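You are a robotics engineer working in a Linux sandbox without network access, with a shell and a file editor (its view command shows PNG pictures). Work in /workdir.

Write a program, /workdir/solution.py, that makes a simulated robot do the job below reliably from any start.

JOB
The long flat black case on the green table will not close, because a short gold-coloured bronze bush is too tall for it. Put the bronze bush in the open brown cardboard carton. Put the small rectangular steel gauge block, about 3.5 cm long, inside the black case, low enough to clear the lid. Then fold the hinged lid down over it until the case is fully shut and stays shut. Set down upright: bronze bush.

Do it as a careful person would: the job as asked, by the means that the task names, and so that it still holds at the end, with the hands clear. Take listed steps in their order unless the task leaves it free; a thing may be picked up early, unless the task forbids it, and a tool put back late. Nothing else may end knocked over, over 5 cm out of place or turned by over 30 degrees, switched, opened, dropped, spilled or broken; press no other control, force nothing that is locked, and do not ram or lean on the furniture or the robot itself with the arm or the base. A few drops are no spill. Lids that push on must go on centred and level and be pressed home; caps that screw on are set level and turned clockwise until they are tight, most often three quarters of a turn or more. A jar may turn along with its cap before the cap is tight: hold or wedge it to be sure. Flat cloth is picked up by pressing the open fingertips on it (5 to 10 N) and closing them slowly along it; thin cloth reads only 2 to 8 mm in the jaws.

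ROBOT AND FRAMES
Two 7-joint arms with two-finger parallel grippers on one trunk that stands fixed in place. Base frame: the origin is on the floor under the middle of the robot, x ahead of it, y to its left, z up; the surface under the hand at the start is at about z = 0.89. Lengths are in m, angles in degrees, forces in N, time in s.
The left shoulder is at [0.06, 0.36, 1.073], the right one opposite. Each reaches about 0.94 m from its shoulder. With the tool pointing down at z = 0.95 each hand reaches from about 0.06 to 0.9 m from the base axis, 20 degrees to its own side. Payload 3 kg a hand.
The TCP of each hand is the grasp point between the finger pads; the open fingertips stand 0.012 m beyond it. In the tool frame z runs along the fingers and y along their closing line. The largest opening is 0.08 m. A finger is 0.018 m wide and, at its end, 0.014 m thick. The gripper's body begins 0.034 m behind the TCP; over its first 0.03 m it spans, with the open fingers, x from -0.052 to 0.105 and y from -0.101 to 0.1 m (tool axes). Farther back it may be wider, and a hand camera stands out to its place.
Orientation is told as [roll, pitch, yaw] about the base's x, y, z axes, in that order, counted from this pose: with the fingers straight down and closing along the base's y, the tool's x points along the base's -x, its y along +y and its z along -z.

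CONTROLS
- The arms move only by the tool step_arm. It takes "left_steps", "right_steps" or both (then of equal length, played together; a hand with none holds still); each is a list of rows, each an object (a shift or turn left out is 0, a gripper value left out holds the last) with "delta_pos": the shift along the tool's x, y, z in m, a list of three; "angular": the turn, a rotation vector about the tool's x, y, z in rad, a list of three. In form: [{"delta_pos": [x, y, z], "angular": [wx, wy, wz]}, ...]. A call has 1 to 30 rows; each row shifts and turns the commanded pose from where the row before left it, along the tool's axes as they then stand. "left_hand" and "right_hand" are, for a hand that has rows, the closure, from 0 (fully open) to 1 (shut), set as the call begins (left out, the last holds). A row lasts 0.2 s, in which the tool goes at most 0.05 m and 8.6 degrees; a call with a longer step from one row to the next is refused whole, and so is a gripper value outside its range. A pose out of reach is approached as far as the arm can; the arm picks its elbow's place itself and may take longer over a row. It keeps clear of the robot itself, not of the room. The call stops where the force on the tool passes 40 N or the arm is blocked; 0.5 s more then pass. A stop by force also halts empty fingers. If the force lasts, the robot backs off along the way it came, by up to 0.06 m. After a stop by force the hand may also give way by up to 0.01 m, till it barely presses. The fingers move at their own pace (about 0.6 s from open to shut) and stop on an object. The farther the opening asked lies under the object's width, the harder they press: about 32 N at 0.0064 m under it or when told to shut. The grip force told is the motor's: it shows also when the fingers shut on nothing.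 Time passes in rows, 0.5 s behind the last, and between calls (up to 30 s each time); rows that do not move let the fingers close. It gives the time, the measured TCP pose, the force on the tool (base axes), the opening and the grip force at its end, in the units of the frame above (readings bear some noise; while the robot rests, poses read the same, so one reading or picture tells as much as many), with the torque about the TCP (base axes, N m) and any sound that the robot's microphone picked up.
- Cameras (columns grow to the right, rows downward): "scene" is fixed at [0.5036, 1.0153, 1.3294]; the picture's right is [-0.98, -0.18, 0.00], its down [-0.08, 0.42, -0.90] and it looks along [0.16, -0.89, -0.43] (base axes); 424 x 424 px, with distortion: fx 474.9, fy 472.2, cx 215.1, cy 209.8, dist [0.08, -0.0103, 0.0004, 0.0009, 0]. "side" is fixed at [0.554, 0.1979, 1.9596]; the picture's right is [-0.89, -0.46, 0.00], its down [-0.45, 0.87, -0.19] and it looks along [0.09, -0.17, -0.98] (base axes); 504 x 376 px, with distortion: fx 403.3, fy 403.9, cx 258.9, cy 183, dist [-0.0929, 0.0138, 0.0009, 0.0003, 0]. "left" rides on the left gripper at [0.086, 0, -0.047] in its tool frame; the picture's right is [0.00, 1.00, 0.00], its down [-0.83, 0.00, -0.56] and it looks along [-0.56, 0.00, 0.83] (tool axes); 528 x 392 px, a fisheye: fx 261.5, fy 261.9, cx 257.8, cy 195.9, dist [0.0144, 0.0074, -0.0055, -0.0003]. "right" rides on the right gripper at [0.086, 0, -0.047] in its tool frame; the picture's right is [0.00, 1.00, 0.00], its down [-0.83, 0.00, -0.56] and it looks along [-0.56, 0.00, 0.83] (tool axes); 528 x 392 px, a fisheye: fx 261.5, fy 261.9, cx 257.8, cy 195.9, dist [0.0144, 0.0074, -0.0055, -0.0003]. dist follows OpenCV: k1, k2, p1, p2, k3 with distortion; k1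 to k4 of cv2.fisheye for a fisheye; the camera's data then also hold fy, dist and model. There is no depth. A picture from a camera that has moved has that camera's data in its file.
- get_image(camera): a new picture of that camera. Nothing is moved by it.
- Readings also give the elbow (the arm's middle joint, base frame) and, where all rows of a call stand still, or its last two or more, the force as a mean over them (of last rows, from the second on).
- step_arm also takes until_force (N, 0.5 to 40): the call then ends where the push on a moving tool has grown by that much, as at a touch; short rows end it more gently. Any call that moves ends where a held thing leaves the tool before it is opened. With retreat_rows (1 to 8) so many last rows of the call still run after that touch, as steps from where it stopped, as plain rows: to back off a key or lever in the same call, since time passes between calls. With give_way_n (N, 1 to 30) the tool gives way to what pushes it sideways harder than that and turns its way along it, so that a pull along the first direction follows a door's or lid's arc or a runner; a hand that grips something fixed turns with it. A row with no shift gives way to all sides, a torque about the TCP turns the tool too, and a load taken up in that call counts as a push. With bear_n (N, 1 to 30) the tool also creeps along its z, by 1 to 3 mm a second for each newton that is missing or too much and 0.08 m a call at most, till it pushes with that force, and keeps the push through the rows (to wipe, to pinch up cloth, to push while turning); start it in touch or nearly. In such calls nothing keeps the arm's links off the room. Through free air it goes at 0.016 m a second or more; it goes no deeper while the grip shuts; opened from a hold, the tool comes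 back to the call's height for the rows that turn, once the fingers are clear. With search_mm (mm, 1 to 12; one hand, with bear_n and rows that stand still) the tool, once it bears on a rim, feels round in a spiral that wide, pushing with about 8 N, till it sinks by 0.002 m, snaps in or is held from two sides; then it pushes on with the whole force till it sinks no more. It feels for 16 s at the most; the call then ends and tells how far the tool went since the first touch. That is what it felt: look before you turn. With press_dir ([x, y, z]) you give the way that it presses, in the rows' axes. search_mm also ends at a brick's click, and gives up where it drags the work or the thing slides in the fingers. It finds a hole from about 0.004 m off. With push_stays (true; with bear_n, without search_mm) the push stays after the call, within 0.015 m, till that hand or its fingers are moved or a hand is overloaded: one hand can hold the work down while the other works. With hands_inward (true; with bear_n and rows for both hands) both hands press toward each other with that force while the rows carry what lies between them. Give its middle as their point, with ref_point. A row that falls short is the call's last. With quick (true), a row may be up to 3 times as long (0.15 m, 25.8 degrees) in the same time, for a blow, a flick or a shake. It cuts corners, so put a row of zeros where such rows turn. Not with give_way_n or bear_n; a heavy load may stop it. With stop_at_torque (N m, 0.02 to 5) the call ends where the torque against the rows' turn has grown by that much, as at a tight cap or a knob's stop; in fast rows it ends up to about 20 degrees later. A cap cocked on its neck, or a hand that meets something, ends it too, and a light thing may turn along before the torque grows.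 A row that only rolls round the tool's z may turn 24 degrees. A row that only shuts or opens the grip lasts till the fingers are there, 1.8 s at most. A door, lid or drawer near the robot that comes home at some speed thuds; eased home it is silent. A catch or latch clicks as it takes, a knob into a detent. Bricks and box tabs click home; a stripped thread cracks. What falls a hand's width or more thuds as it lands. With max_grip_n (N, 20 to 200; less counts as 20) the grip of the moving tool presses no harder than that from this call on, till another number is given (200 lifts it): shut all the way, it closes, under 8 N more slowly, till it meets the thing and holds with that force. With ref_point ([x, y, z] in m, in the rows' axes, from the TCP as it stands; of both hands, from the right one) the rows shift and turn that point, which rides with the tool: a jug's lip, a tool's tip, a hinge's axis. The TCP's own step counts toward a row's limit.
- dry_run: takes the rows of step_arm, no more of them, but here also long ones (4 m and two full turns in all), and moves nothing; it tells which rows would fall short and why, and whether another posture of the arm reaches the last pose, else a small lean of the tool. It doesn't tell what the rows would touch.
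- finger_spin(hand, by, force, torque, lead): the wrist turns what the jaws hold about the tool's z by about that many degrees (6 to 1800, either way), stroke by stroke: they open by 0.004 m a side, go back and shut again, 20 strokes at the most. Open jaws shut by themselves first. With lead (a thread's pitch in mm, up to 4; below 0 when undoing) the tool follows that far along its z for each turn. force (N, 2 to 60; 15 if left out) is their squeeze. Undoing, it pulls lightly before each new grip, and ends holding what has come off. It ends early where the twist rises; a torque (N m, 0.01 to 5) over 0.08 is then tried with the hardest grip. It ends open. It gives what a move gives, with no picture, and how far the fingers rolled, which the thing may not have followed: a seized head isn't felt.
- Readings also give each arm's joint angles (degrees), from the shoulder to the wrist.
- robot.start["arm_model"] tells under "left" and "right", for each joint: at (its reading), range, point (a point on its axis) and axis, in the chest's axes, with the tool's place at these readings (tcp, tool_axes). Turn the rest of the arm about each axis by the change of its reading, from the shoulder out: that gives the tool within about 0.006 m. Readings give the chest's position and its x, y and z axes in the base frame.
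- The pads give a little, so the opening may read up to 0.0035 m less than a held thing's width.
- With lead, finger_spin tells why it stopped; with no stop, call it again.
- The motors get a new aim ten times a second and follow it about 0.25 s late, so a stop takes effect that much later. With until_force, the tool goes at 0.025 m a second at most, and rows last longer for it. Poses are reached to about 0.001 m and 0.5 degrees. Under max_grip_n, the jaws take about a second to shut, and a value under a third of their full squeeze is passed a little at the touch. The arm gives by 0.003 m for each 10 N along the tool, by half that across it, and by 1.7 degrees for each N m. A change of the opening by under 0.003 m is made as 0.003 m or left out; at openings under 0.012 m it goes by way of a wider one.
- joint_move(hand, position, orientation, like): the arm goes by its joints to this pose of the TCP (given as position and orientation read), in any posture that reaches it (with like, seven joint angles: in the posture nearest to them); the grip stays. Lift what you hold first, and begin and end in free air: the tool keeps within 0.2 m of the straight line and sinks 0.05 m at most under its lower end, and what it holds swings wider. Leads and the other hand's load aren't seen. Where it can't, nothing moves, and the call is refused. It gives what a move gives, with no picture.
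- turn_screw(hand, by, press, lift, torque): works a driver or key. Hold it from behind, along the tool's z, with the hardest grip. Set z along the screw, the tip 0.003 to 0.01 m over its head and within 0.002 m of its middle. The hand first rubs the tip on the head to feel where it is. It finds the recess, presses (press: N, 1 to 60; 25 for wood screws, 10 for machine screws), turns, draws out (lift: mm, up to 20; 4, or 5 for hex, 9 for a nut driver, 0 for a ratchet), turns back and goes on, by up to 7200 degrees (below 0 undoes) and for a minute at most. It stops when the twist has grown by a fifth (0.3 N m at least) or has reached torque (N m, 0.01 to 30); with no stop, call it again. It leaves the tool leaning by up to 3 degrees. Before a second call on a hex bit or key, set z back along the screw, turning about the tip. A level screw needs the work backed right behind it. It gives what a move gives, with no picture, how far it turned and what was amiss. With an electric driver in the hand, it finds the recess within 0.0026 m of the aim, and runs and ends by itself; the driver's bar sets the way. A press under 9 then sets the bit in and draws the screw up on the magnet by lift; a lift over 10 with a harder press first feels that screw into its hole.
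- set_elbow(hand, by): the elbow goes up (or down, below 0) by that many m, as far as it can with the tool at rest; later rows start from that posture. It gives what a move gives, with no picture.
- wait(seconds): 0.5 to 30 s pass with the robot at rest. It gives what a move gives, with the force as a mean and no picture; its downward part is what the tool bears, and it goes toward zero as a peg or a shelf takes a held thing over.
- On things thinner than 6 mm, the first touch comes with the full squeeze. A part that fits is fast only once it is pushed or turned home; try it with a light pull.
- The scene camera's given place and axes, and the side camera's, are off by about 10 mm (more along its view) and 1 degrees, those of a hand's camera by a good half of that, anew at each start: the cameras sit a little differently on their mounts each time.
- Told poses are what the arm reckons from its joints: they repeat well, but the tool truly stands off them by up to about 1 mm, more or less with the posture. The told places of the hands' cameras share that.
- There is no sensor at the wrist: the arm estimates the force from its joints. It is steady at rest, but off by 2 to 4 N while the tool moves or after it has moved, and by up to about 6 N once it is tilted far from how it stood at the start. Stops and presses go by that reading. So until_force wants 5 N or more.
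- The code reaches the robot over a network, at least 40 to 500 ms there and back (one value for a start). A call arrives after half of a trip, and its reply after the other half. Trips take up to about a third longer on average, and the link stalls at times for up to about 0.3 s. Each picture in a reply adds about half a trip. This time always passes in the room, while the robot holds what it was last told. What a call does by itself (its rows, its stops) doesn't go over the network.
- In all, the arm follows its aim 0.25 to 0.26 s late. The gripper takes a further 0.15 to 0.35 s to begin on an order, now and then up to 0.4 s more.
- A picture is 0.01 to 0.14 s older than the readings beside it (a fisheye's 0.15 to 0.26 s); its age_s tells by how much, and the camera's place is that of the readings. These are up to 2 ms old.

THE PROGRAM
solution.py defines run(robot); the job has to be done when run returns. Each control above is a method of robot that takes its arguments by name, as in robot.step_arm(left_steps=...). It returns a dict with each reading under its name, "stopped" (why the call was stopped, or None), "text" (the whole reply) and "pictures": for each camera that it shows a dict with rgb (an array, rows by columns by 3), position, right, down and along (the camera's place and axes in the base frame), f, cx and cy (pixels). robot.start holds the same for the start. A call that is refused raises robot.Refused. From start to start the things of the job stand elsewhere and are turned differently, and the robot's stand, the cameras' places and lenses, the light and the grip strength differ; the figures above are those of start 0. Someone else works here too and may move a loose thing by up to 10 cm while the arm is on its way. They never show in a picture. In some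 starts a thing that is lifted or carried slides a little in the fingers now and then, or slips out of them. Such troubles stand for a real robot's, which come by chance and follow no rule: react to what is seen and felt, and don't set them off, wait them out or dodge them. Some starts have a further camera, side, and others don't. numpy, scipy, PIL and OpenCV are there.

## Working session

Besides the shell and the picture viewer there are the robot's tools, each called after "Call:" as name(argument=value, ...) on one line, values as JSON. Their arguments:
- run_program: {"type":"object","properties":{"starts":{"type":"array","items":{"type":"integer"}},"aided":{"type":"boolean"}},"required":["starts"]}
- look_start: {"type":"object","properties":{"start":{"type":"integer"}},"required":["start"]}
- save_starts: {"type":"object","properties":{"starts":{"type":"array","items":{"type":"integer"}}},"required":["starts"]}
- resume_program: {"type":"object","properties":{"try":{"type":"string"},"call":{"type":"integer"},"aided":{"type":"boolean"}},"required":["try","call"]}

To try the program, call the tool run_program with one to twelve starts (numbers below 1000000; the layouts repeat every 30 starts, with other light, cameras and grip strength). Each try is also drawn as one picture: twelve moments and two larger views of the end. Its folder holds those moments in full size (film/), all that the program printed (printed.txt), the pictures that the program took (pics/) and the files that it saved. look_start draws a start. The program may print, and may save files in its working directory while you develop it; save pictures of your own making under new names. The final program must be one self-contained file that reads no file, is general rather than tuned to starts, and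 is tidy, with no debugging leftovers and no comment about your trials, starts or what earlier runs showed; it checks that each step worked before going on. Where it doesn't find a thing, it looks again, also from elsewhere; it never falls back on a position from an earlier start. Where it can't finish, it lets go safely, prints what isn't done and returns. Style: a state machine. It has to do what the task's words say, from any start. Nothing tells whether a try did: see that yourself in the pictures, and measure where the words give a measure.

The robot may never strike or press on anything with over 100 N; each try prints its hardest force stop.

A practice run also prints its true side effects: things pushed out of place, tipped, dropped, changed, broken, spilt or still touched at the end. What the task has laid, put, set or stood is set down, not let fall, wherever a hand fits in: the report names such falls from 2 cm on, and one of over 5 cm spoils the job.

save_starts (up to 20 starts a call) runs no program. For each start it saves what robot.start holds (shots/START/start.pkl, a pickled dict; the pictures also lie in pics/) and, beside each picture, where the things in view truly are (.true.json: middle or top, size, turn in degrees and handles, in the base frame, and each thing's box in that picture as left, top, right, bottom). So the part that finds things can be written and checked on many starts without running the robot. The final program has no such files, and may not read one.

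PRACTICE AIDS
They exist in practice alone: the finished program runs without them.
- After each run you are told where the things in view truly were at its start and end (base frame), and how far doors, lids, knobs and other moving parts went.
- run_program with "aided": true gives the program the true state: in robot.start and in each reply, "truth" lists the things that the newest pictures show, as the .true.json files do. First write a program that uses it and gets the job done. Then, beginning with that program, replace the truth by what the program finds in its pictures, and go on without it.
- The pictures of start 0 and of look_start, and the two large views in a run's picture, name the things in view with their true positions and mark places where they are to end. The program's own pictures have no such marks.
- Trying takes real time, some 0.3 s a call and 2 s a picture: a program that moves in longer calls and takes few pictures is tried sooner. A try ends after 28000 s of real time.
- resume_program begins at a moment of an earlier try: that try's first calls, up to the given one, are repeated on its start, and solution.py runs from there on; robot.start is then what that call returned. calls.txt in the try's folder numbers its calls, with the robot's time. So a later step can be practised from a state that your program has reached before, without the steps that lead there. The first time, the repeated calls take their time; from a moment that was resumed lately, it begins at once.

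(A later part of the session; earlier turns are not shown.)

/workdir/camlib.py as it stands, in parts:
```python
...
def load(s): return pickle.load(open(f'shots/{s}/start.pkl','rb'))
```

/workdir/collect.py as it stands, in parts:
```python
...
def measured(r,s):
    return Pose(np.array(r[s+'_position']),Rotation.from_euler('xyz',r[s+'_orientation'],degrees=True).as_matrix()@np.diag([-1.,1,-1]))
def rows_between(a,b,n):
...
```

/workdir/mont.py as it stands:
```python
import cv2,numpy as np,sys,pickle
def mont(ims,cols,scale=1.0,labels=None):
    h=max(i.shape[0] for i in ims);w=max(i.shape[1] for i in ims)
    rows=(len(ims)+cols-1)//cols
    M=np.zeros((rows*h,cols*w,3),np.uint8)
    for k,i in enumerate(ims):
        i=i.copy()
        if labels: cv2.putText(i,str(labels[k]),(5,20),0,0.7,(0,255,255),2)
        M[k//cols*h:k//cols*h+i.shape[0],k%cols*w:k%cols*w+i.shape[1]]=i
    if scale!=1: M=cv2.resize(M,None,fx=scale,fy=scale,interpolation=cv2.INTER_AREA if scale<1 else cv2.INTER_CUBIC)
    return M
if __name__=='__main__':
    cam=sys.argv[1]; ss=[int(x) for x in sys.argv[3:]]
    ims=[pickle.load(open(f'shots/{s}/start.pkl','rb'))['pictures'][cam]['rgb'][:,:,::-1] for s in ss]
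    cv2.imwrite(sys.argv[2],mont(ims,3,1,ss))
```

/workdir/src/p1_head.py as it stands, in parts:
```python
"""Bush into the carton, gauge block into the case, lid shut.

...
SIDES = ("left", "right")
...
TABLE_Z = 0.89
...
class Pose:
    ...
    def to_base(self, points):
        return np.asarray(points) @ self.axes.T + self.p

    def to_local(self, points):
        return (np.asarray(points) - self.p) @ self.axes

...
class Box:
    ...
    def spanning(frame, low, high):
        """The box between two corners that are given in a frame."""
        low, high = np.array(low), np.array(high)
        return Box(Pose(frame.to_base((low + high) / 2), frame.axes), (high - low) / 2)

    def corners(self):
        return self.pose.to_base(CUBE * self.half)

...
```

View /workdir/pics/b.png

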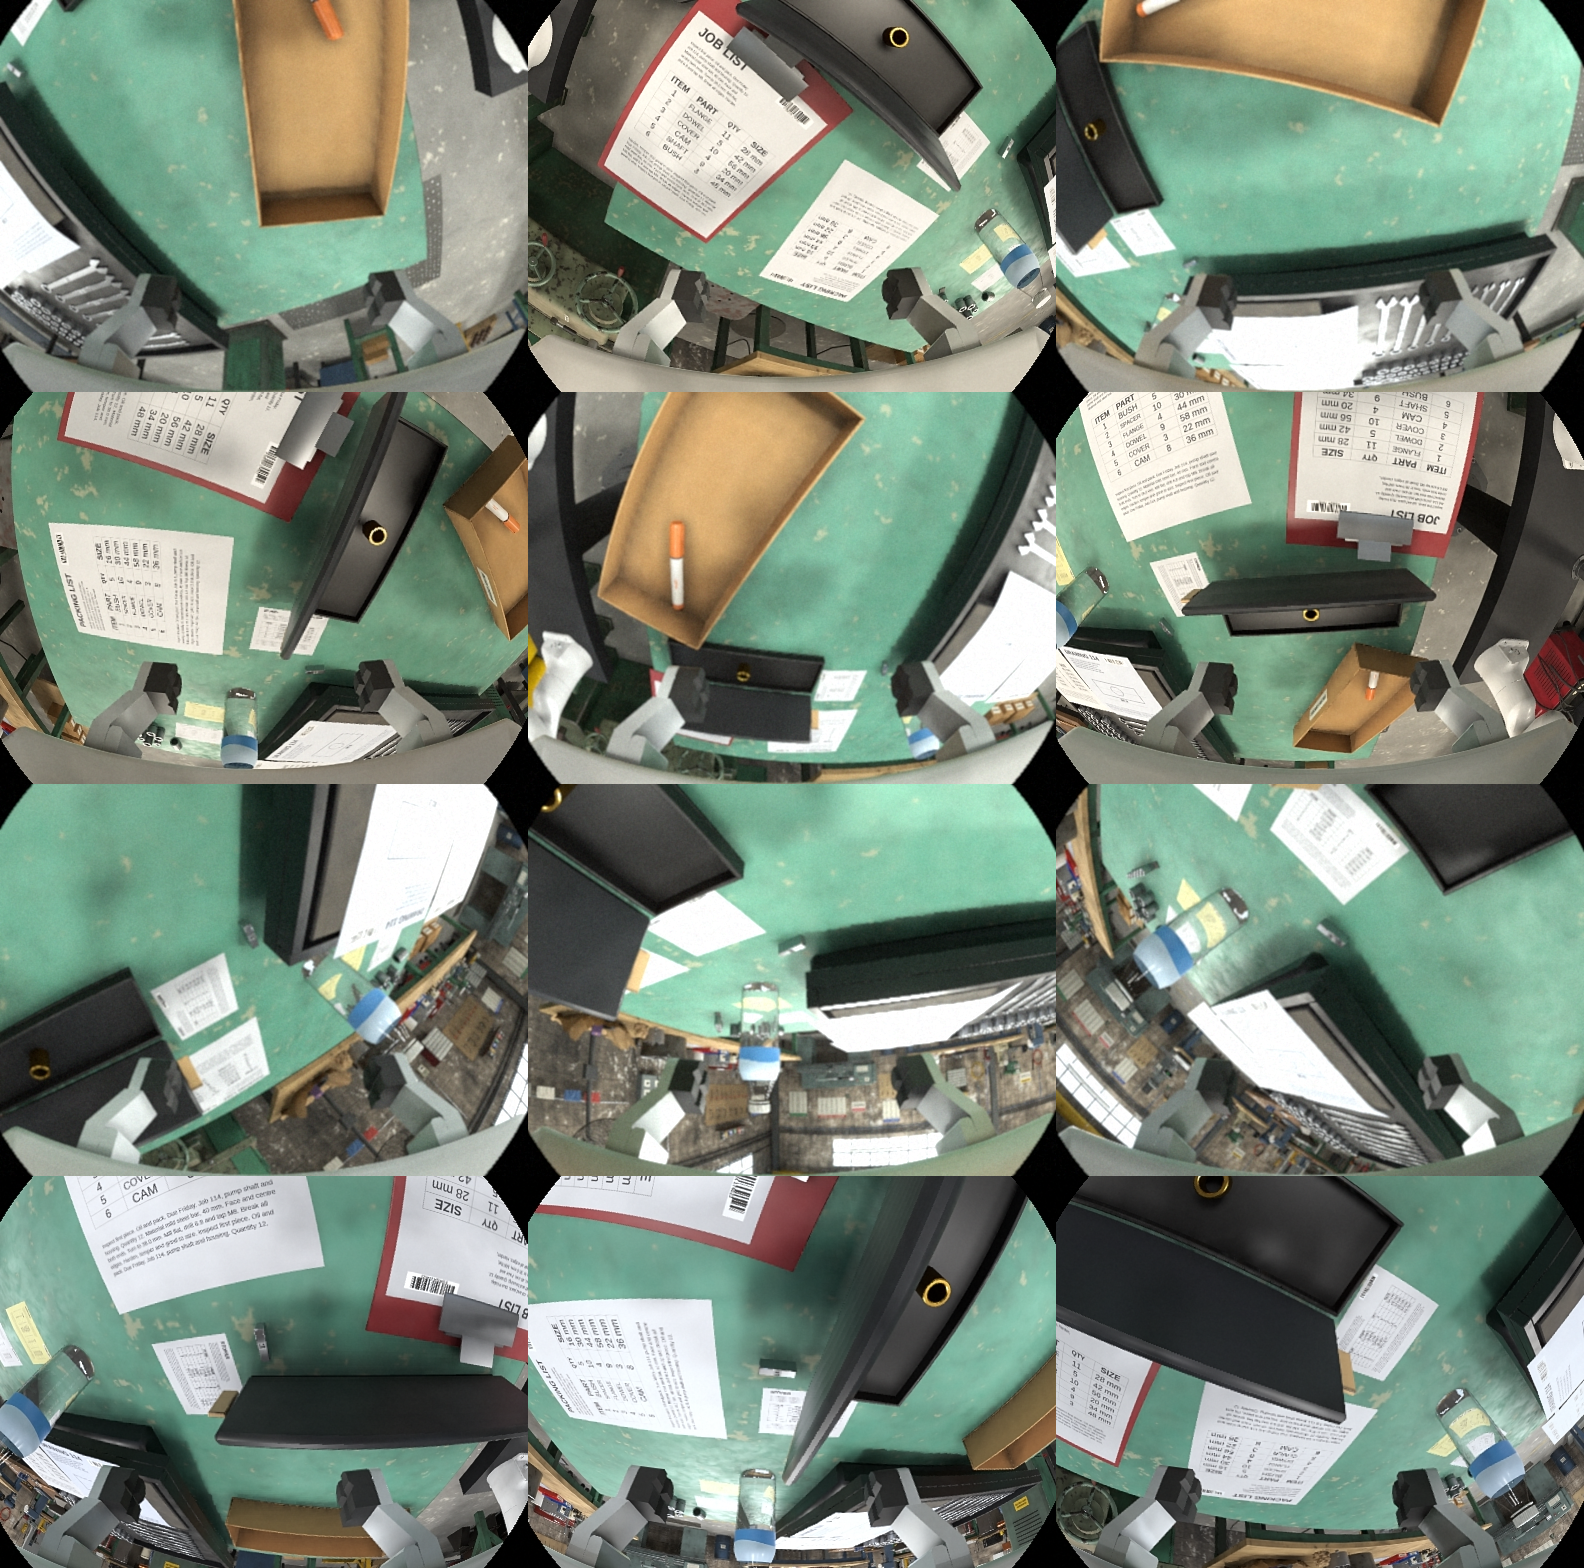

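```bash
cd /workdir; cat > src/p2_view.py <<'E'


# ---------------------------------------------------------------- pictures

class Camera:
    """A hand's camera. `mount` is how it truly sits against its told place: turn, then shift."""

    def __init__(self):
        self.mount = np.zeros(6)


@dataclass(frozen=True, eq=False)
class Grid:
    """A level raster; its columns run along the base's x and its rows along the base's y."""
    corner: np.ndarray
    step: float
    shape: tuple

    @staticmethod
    def around(centre, radius, step):
        count = int(2 * radius / step) + 1
        return Grid(np.asarray(centre)[:2] - radius, step, (count, count))

    def points(self, z=TABLE_Z):
        rows, columns = np.indices(self.shape)
        return self.place(np.stack([columns, rows], axis=-1), z)

    def place(self, cells, z=TABLE_Z):
        xy = self.corner + self.step * np.asarray(cells, float)
        return np.concatenate([xy, np.full(xy.shape[:-1] + (1,), z)], axis=-1)

    def cell(self, points):
        return (np.asarray(points)[..., :2] - self.corner) / self.step

    def read(self, image, points, outside=0.0):
        columns, rows = np.moveaxis(np.round(self.cell(points)).astype(int), -1, 0)
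        inside = (rows >= 0) & (rows < self.shape[0]) & (columns >= 0) & (columns < self.shape[1])
        return np.where(inside, image[rows * inside, columns * inside], outside)

    def fill(self, outlines):
        """The share of each cell that convex outlines cover."""
        cover = np.zeros(self.shape, np.uint8)
        for outline in outlines:
            cells = np.clip(self.cell(outline), -4000, 4000)
            hull = cv2.convexHull(np.round(cells * 16).astype(np.int32))
            cv2.fillConvexPoly(cover, hull, 255, cv2.LINE_AA, 4)
        return cover.astype(np.float32) / 255


def ramp(values, low, high):
    """0 at `low`, 1 at `high`, straight between them."""
    return np.clip((values - low) / (high - low), 0, 1).astype(np.float32)


def grow(mask, cells):
    disc = cv2.getStructuringElement(cv2.MORPH_ELLIPSE, (2 * cells + 1, 2 * cells + 1))
    return cv2.dilate(mask.astype(np.uint8), disc) > 0


class View:
    """One picture of a hand's camera, with its colours measured against the table's green."""

    def __init__(self, camera, picture, hand, opening):
        self.camera = camera
        self.lens = picture
        axes = np.column_stack([picture["right"], picture["down"], picture["along"]])
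        self.told = Pose(np.array(picture["position"]), Rotation.from_matrix(axes).as_matrix())
        self.usable = self._usable_pixels(hand, opening)

        rgb = cv2.GaussianBlur(picture["rgb"].astype(np.float32), (0, 0), 0.6) + 6
        red, green, blue = np.moveaxis(np.log(rgb), -1, 0)
        self.greenness = green - red
        self.yellowness = (red + green) / 2 - blue
        self.light = np.log(rgb.mean(axis=-1))
        table = self.usable & (self.greenness > 0.25) & (green > blue) & (self.light > np.log(70))
        if table.sum() > 2000:
            self.light = self.light - np.median(self.light[table])
            self.yellowness = self.yellowness - np.median(self.yellowness[table])
            self.greenness = self.greenness / np.median(self.greenness[table])
        else:
            self.light = self.light - np.log(140)
            self.greenness = self.greenness / 0.45

    def _usable_pixels(self, hand, opening):
        """Leaves out the lens's dark corners and the hand's own fingers and body."""
        shape = self.lens["rgb"].shape[:2]
        rows, columns = np.indices(shape)
        hidden = np.hypot(columns - self.lens["cx"], rows - self.lens["cy"]) > 0.425 * np.hypot(*shape)
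        hidden = hidden.astype(np.uint8)
        gap = opening / 2
        parts = [((-0.02, y, -0.1), (0.024, y + 0.04, -0.03)) for y in np.arange(-0.1, 0.09, 0.04)]
        for sign in (-1, 1):
            parts.append(((-0.014, sign * (gap - 0.007), -0.016), (0.014, sign * (gap + 0.02), 0.018)))
            parts.append(((-0.014, sign * (gap - 0.002), -0.036), (0.015, sign * (gap + 0.033), -0.004)))
        for low, high in parts:
            pixels = self.project(Box.spanning(hand, low, high).corners())
            cv2.fillConvexPoly(hidden, cv2.convexHull(pixels.astype(np.int32)), 1)
        return hidden == 0

    def pose(self, mount=None):
        mount = self.camera.mount if mount is None else mount
        return Pose(self.told.to_base(mount[3:]), self.told.axes @ Rotation.from_rotvec(mount[:3]).as_matrix())

    def project(self, points):
        local = self.pose().to_local(points)
        off_axis = np.hypot(local[..., 0], local[..., 1]) + 1e-9
        angle = np.minimum(np.arctan2(off_axis, local[..., 2]), 1.6)
        bent = angle * np.polyval([*self.lens["dist"][3::-1], 1.0], angle ** 2)
        focal = np.array([self.lens["f"], self.lens["fy"]])
        return local[..., :2] * (bent / off_axis)[..., None] * focal + [self.lens["cx"], self.lens["cy"]]

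    def cast(self, points, z=TABLE_Z):
        """Where the lines of sight through points meet a level plane."""
        eye = self.pose().p
        rays = np.asarray(points) - eye
        return eye + rays * ((eye[2] - z) / np.maximum(-rays[..., 2:], 1e-3))

    def rectify(self, grid, *images, z=TABLE_Z):
        """Which cells of a level plane the picture shows, and the images as they fall on them."""
        pixels = self.project(grid.points(z)).astype(np.float32)
        usable, *planes = (cv2.remap(image.astype(np.float32), pixels, None, cv2.INTER_LINEAR)
                           for image in (self.usable, *images))
        return usable > 0.99, *planes

    def covered_by(self, grid, solids, z=TABLE_Z):
        """The share of each cell that convex solids, given by their corners, hide."""
        return grid.fill([self.cast(corners, z) for corners in solids])

    # How much each pixel looks like a material, from 0 to 1.

    def green(self):
        return ramp(self.greenness, 0.35, 0.7) * ramp(self.light, -0.95, -0.65)

    def black(self):
        grey = ramp(self.greenness, 0.6, 0.35) * ramp(self.yellowness, 0.4, 0.25) * ramp(self.greenness, -0.7, -0.45)
        return np.maximum(ramp(self.light, -0.65, -0.95), grey * ramp(self.light, 0.15, -0.15))

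    def brown(self):
        return ramp(self.yellowness, 0.2, 0.4) * ramp(self.greenness, 0.15, -0.1)


def match_spots(first, second, slack):
    """Pairs of table points at which two views put the same spot, at most `slack` m apart."""
    grid = Grid.around((first.pose().p + second.pose().p) / 2, 0.36, 0.0015)
    half, reach = 11, int(slack / grid.step)
    textures, shared = [], np.ones(grid.shape, bool)
    for view in (first, second):
        seen, greenness, flat = view.rectify(grid, view.greenness, view.green() + ramp(view.light, -0.1, 0.1))
        eye = view.pose().p
        steep = np.linalg.norm(grid.points()[..., :2] - eye[:2], axis=-1) < 1.5 * (eye[2] - TABLE_Z)
        mostly_green = cv2.blur(greenness, (2 * half + 1, 2 * half + 1)) > 0.45
        shared &= steep & mostly_green & ~grow(~seen | (flat < 0.3) | (greenness < -0.25), half + 2)
        textures.append(cv2.GaussianBlur(greenness, (0, 0), 1.2))
    spots = cv2.goodFeaturesToTrack(textures[0], 60, 0.002, 10, mask=shared.astype(np.uint8), blockSize=7)
    pairs = []
    for column, row in np.zeros((0, 2), int) if spots is None else spots[:, 0].astype(int):
        span = half + reach
        if min(column, row) < span or max(column, row) >= grid.shape[0] - span:
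            continue
        patch = textures[0][row - half:row + half + 1, column - half:column + half + 1]
        field = textures[1][row - span:row + span + 1, column - span:column + span + 1]
        fit = cv2.matchTemplate(field, patch, cv2.TM_CCOEFF_NORMED)
        _, best, _, (x, y) = cv2.minMaxLoc(fit)
        if best > 0.7 and 0 < x < 2 * reach and 0 < y < 2 * reach:
            fine = [(a - c) / min(2 * (a - 2 * b + c), -1e-6) for a, b, c in (fit[y, x - 1:x + 2], fit[y - 1:y + 2, x])]
            pairs.append(grid.place([(column, row), (column + x - reach + fine[0], row + y - reach + fine[1])]))
    return np.array(pairs).reshape(-1, 2, 3)


def calibrate(views):
    """Sets the cameras' mounts so that the views agree on where the table's spots are.

    Returns how far off a place seen by each camera may still be, in m.
    """
    cameras = list(dict.fromkeys(view.camera for view in views))
    usual = np.tile([0.01, 0.01, 0.01, 0.005, 0.005, 0.005], len(cameras))
    noise = 0.0008

    def landing(view, rays, mounts):
        eye = view.pose(mounts.reshape(-1, 6)[cameras.index(view.camera)])
        rays = rays @ eye.axes.T
        return eye.p[:2] + rays[:, :2] * (TABLE_Z - eye.p[2]) / rays[:, 2:]

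    def misfit(mounts, matches, tolerance):
        terms = [mounts / usual]
        for first, first_rays, second, second_rays in matches:
            gaps = landing(first, first_rays, mounts) - landing(second, second_rays, mounts)
            size = np.sum(gaps ** 2, axis=1, keepdims=True) / tolerance ** 2 + 1e-12
            terms.append((gaps * np.sqrt(np.log1p(size) / size) / noise).ravel())
        return np.concatenate(terms)

    mounts = np.concatenate([camera.mount for camera in cameras])
    for slack, tolerances in ((0.03, (0.01, 0.003)), (0.006, (0.001,))):
        matches = []
        for first, second in itertools.combinations(views, 2):
            pairs = match_spots(first, second, slack)
            matches.append((first, first.pose().to_local(pairs[:, 0]), second, second.pose().to_local(pairs[:, 1])))
        for tolerance in tolerances:
            result = least_squares(misfit, mounts, x_scale=usual, args=(matches, tolerance))
            mounts = result.x
        for camera, mount in zip(cameras, mounts.reshape(-1, 6)):
            camera.mount = mount
    spread = np.sqrt(np.diag(np.linalg.inv(result.jac.T @ result.jac))).reshape(-1, 6)
    return {camera: float(np.linalg.norm(row[3:])) for camera, row in zip(cameras, spread)}
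E
cat > dev.py <<'E'
import glob,pickle,time,sys
exec(''.join(open(f).read() for f in sorted(glob.glob('/workdir/src/p*.py'))))
from mont import mont
def load_views(f):
    D=pickle.load(open(f,'rb'))[0];cams={s:Camera() for s in SIDES};T={}
    V=[View(cams[d[0]],d[1],Pose(d[2],d[3]),0.08) for d in D]
    for d in D:
        for t in d[4]: T[t['name']]=t
    return V,cams,T
E
cat > t_cal.py <<'E'
from dev import *
for f in sorted(glob.glob('data/s*.pkl')):
    V,cams,T=load_views(f);t=time.time()
    r=calibrate(V[:8]);a={s:cams[s].mount.copy() for s in SIDES};t=time.time()-t
    n=sum(len(match_spots(x,y,.006)) for x,y in itertools.combinations(V[:8],2))
    r2=calibrate(V)
    for s in SIDES: print(f,s,np.round(np.degrees(a[s][:3]),2),np.round(a[s][3:]*1e3,1),'sd %.1f'%(r[cams[s]]*1e3),'| all',np.round(np.degrees(cams[s].mount[:3]),2),np.round(cams[s].mount[3:]*1e3,1),n,'%.1fs'%t)
ims=[]
V,cams,T=load_views('data/s12.pkl');V2=load_views('data/s1.pkl')[0]
for v in V[1:4]+V2[5:8]:
    im=v.lens['rgb'][:,:,::-1].copy();im[~v.usable]//=3;ims.append(im)
    ims.append((np.dstack([v.black(),v.green(),v.brown()])*255).astype(np.uint8))
cv2.imwrite('pics/a.png',mont(ims,4,.75))
E
python3 t_cal.py
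```

```text
data/s0.pkl left [-0.62  0.55 -0.15] [-1.3  4.8 -4.1] sd 0.3 | all [-0.58  0.54 -0.19] [-1.   5.4 -4.3] 1180 5.4s
data/s0.pkl right [-0.21 -0.33  0.14] [-3.6  1.5 -3.5] sd 0.2 | all [-0.22 -0.31  0.21] [-4.   1.4 -3.5] 1180 5.4s
data/s1.pkl left [ 0.23 -0.27 -0.69] [-1.4  4.5 -3.6] sd 0.3 | all [ 0.25 -0.31 -0.65] [-1.2  4.7 -3.5] 1029 4.0s
data/s1.pkl right [ 0.3  -0.22 -0.1 ] [-1.4 -0.6  8.5] sd 0.2 | all [ 0.25 -0.16 -0.07] [-2.  -1.   9.1] 1029 4.0s
data/s11.pkl left [-0.27 -0.39 -0.62] [-1.4  2.1 -3.8] sd 0.2 | all [-0.26 -0.43 -0.61] [-1.   2.1 -3.6] 1135 4.0s
data/s11.pkl right [ 0.11 -0.2  -0.75] [ 0.5 -4.3 -1.8] sd 0.2 | all [ 0.24 -0.21 -0.77] [ 0.5 -3.4 -1.7] 1135 4.0s
data/s12.pkl left [ 0.32 -0.01  0.71] [-5.8  1.3 -5.4] sd 0.3 | all [ 0.28 -0.04  0.62] [-5.5  0.9 -5. ] 1205 4.0s
data/s12.pkl right [0.12 0.31 0.03] [ -4.4   1.7 -13.2] sd 0.2 | all [0.13 0.34 0.  ] [ -4.6   1.9 -13.4] 1205 4.0s
data/s16.pkl left [0.01 0.15 0.45] [ 0.9 -0.8 -1.4] sd 0.3 | all [0.04 0.2  0.38] [ 0.8 -0.5 -1.8] 1119 4.0s
data/s16.pkl right [ 0.36 -0.08 -0.53] [ 5.   2.6 -2. ] sd 0.2 | all [ 0.27 -0.02 -0.44] [ 4.1  1.8 -1.9] 1119 4.0s
data/s7.pkl left [-0.11 -0.6  -0.34] [-1.2 -1.4 -3.7] sd 0.3 | all [-0.09 -0.6  -0.29] [-1.4 -1.3 -3.5] 1286 4.4s
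data/s7.pkl right [-0.25  0.09  0.06] [ 8.5 -5.3  3. ] sd 0.2 | all [-0.23 -0.09  0.04] [10.4 -5.3  2.8] 1286 4.4s
```

View /workdir/pics/a.png

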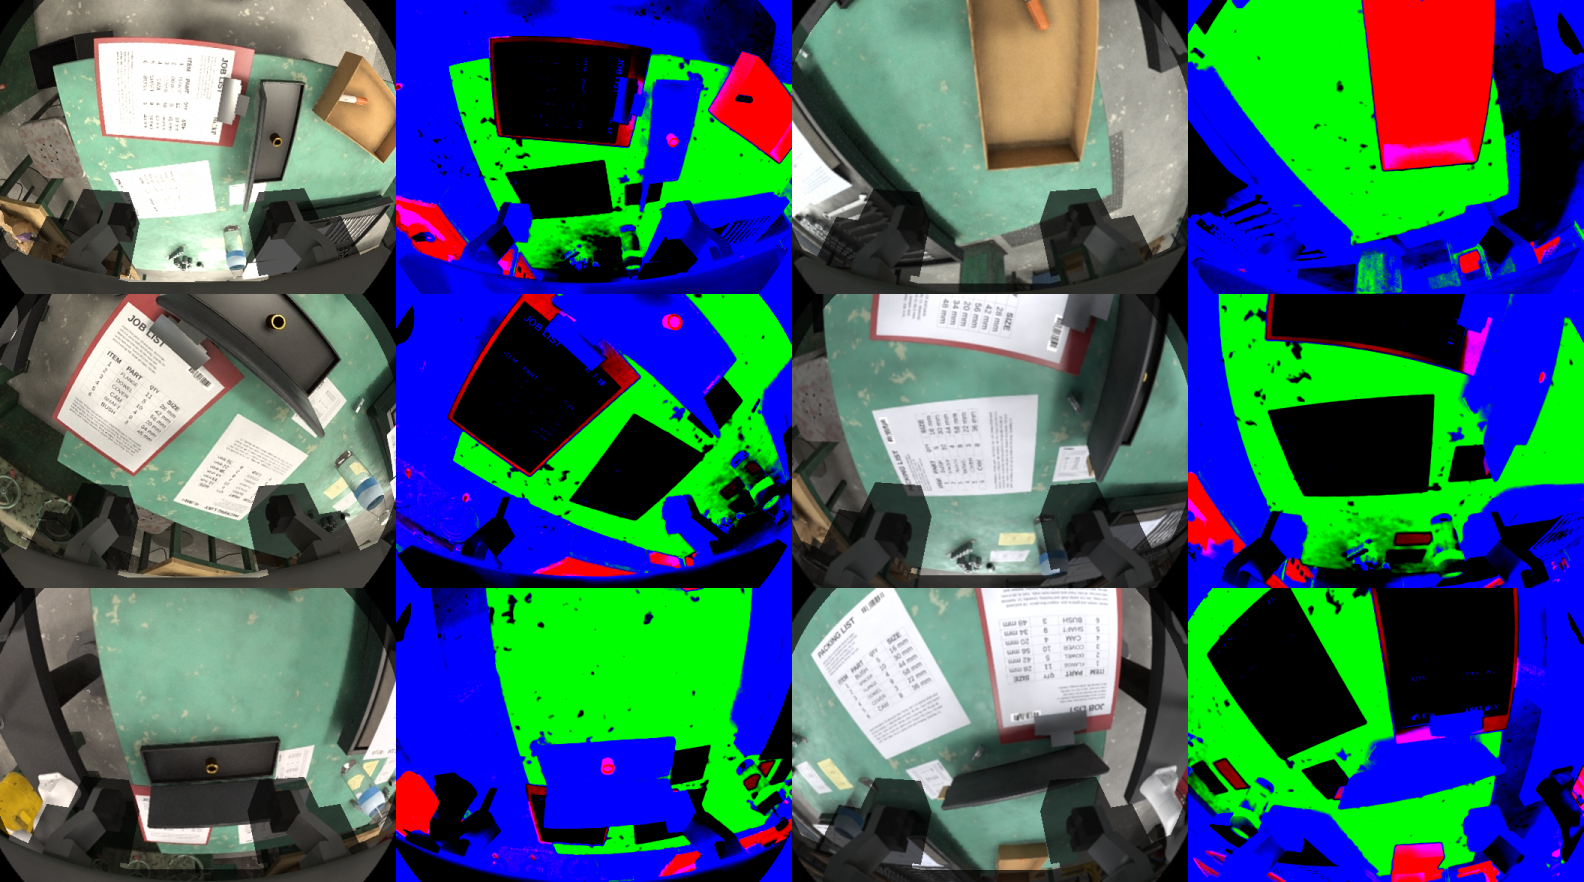

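```bash
cd /workdir; cat > t_crop.py <<'E'
from dev import *
ims=[];L=[]
for f in sorted(glob.glob('data/s*.pkl')):
    V,cams,T=load_views(f);calibrate(V[:8]);b=np.array(T['gauge block']['centre'])
    pickle.dump({s:cams[s].mount for s in SIDES},open(f.replace('/s','/m'),'wb'))
    row=[]
    for i,v in enumerate(V):
        u=v.project(b);d=np.linalg.norm(v.pose().p-b)
        if not(5<u[0]<523 and 5<u[1]<387 and v.usable[int(u[1]),int(u[0])]): continue
        k=160/(0.09*261/d);M=np.array([[k,0,80-u[0]*k],[0,k,80-u[1]*k]])
        im=cv2.warpAffine(v.lens['rgb'][:,:,::-1],M,(160,160),flags=cv2.INTER_CUBIC)
        cv2.putText(im,f'{f[6:-4]}.{i} {d:.2f}',(2,12),0,.45,(0,255,255),1);row.append(im)
    row=row[-9:];row+=[np.zeros((160,160,3),np.uint8)]*(9-len(row));ims+=row
cv2.imwrite('pics/a.png',mont(ims,9))
E
python3 t_crop.py
```

```text
(no output)
```

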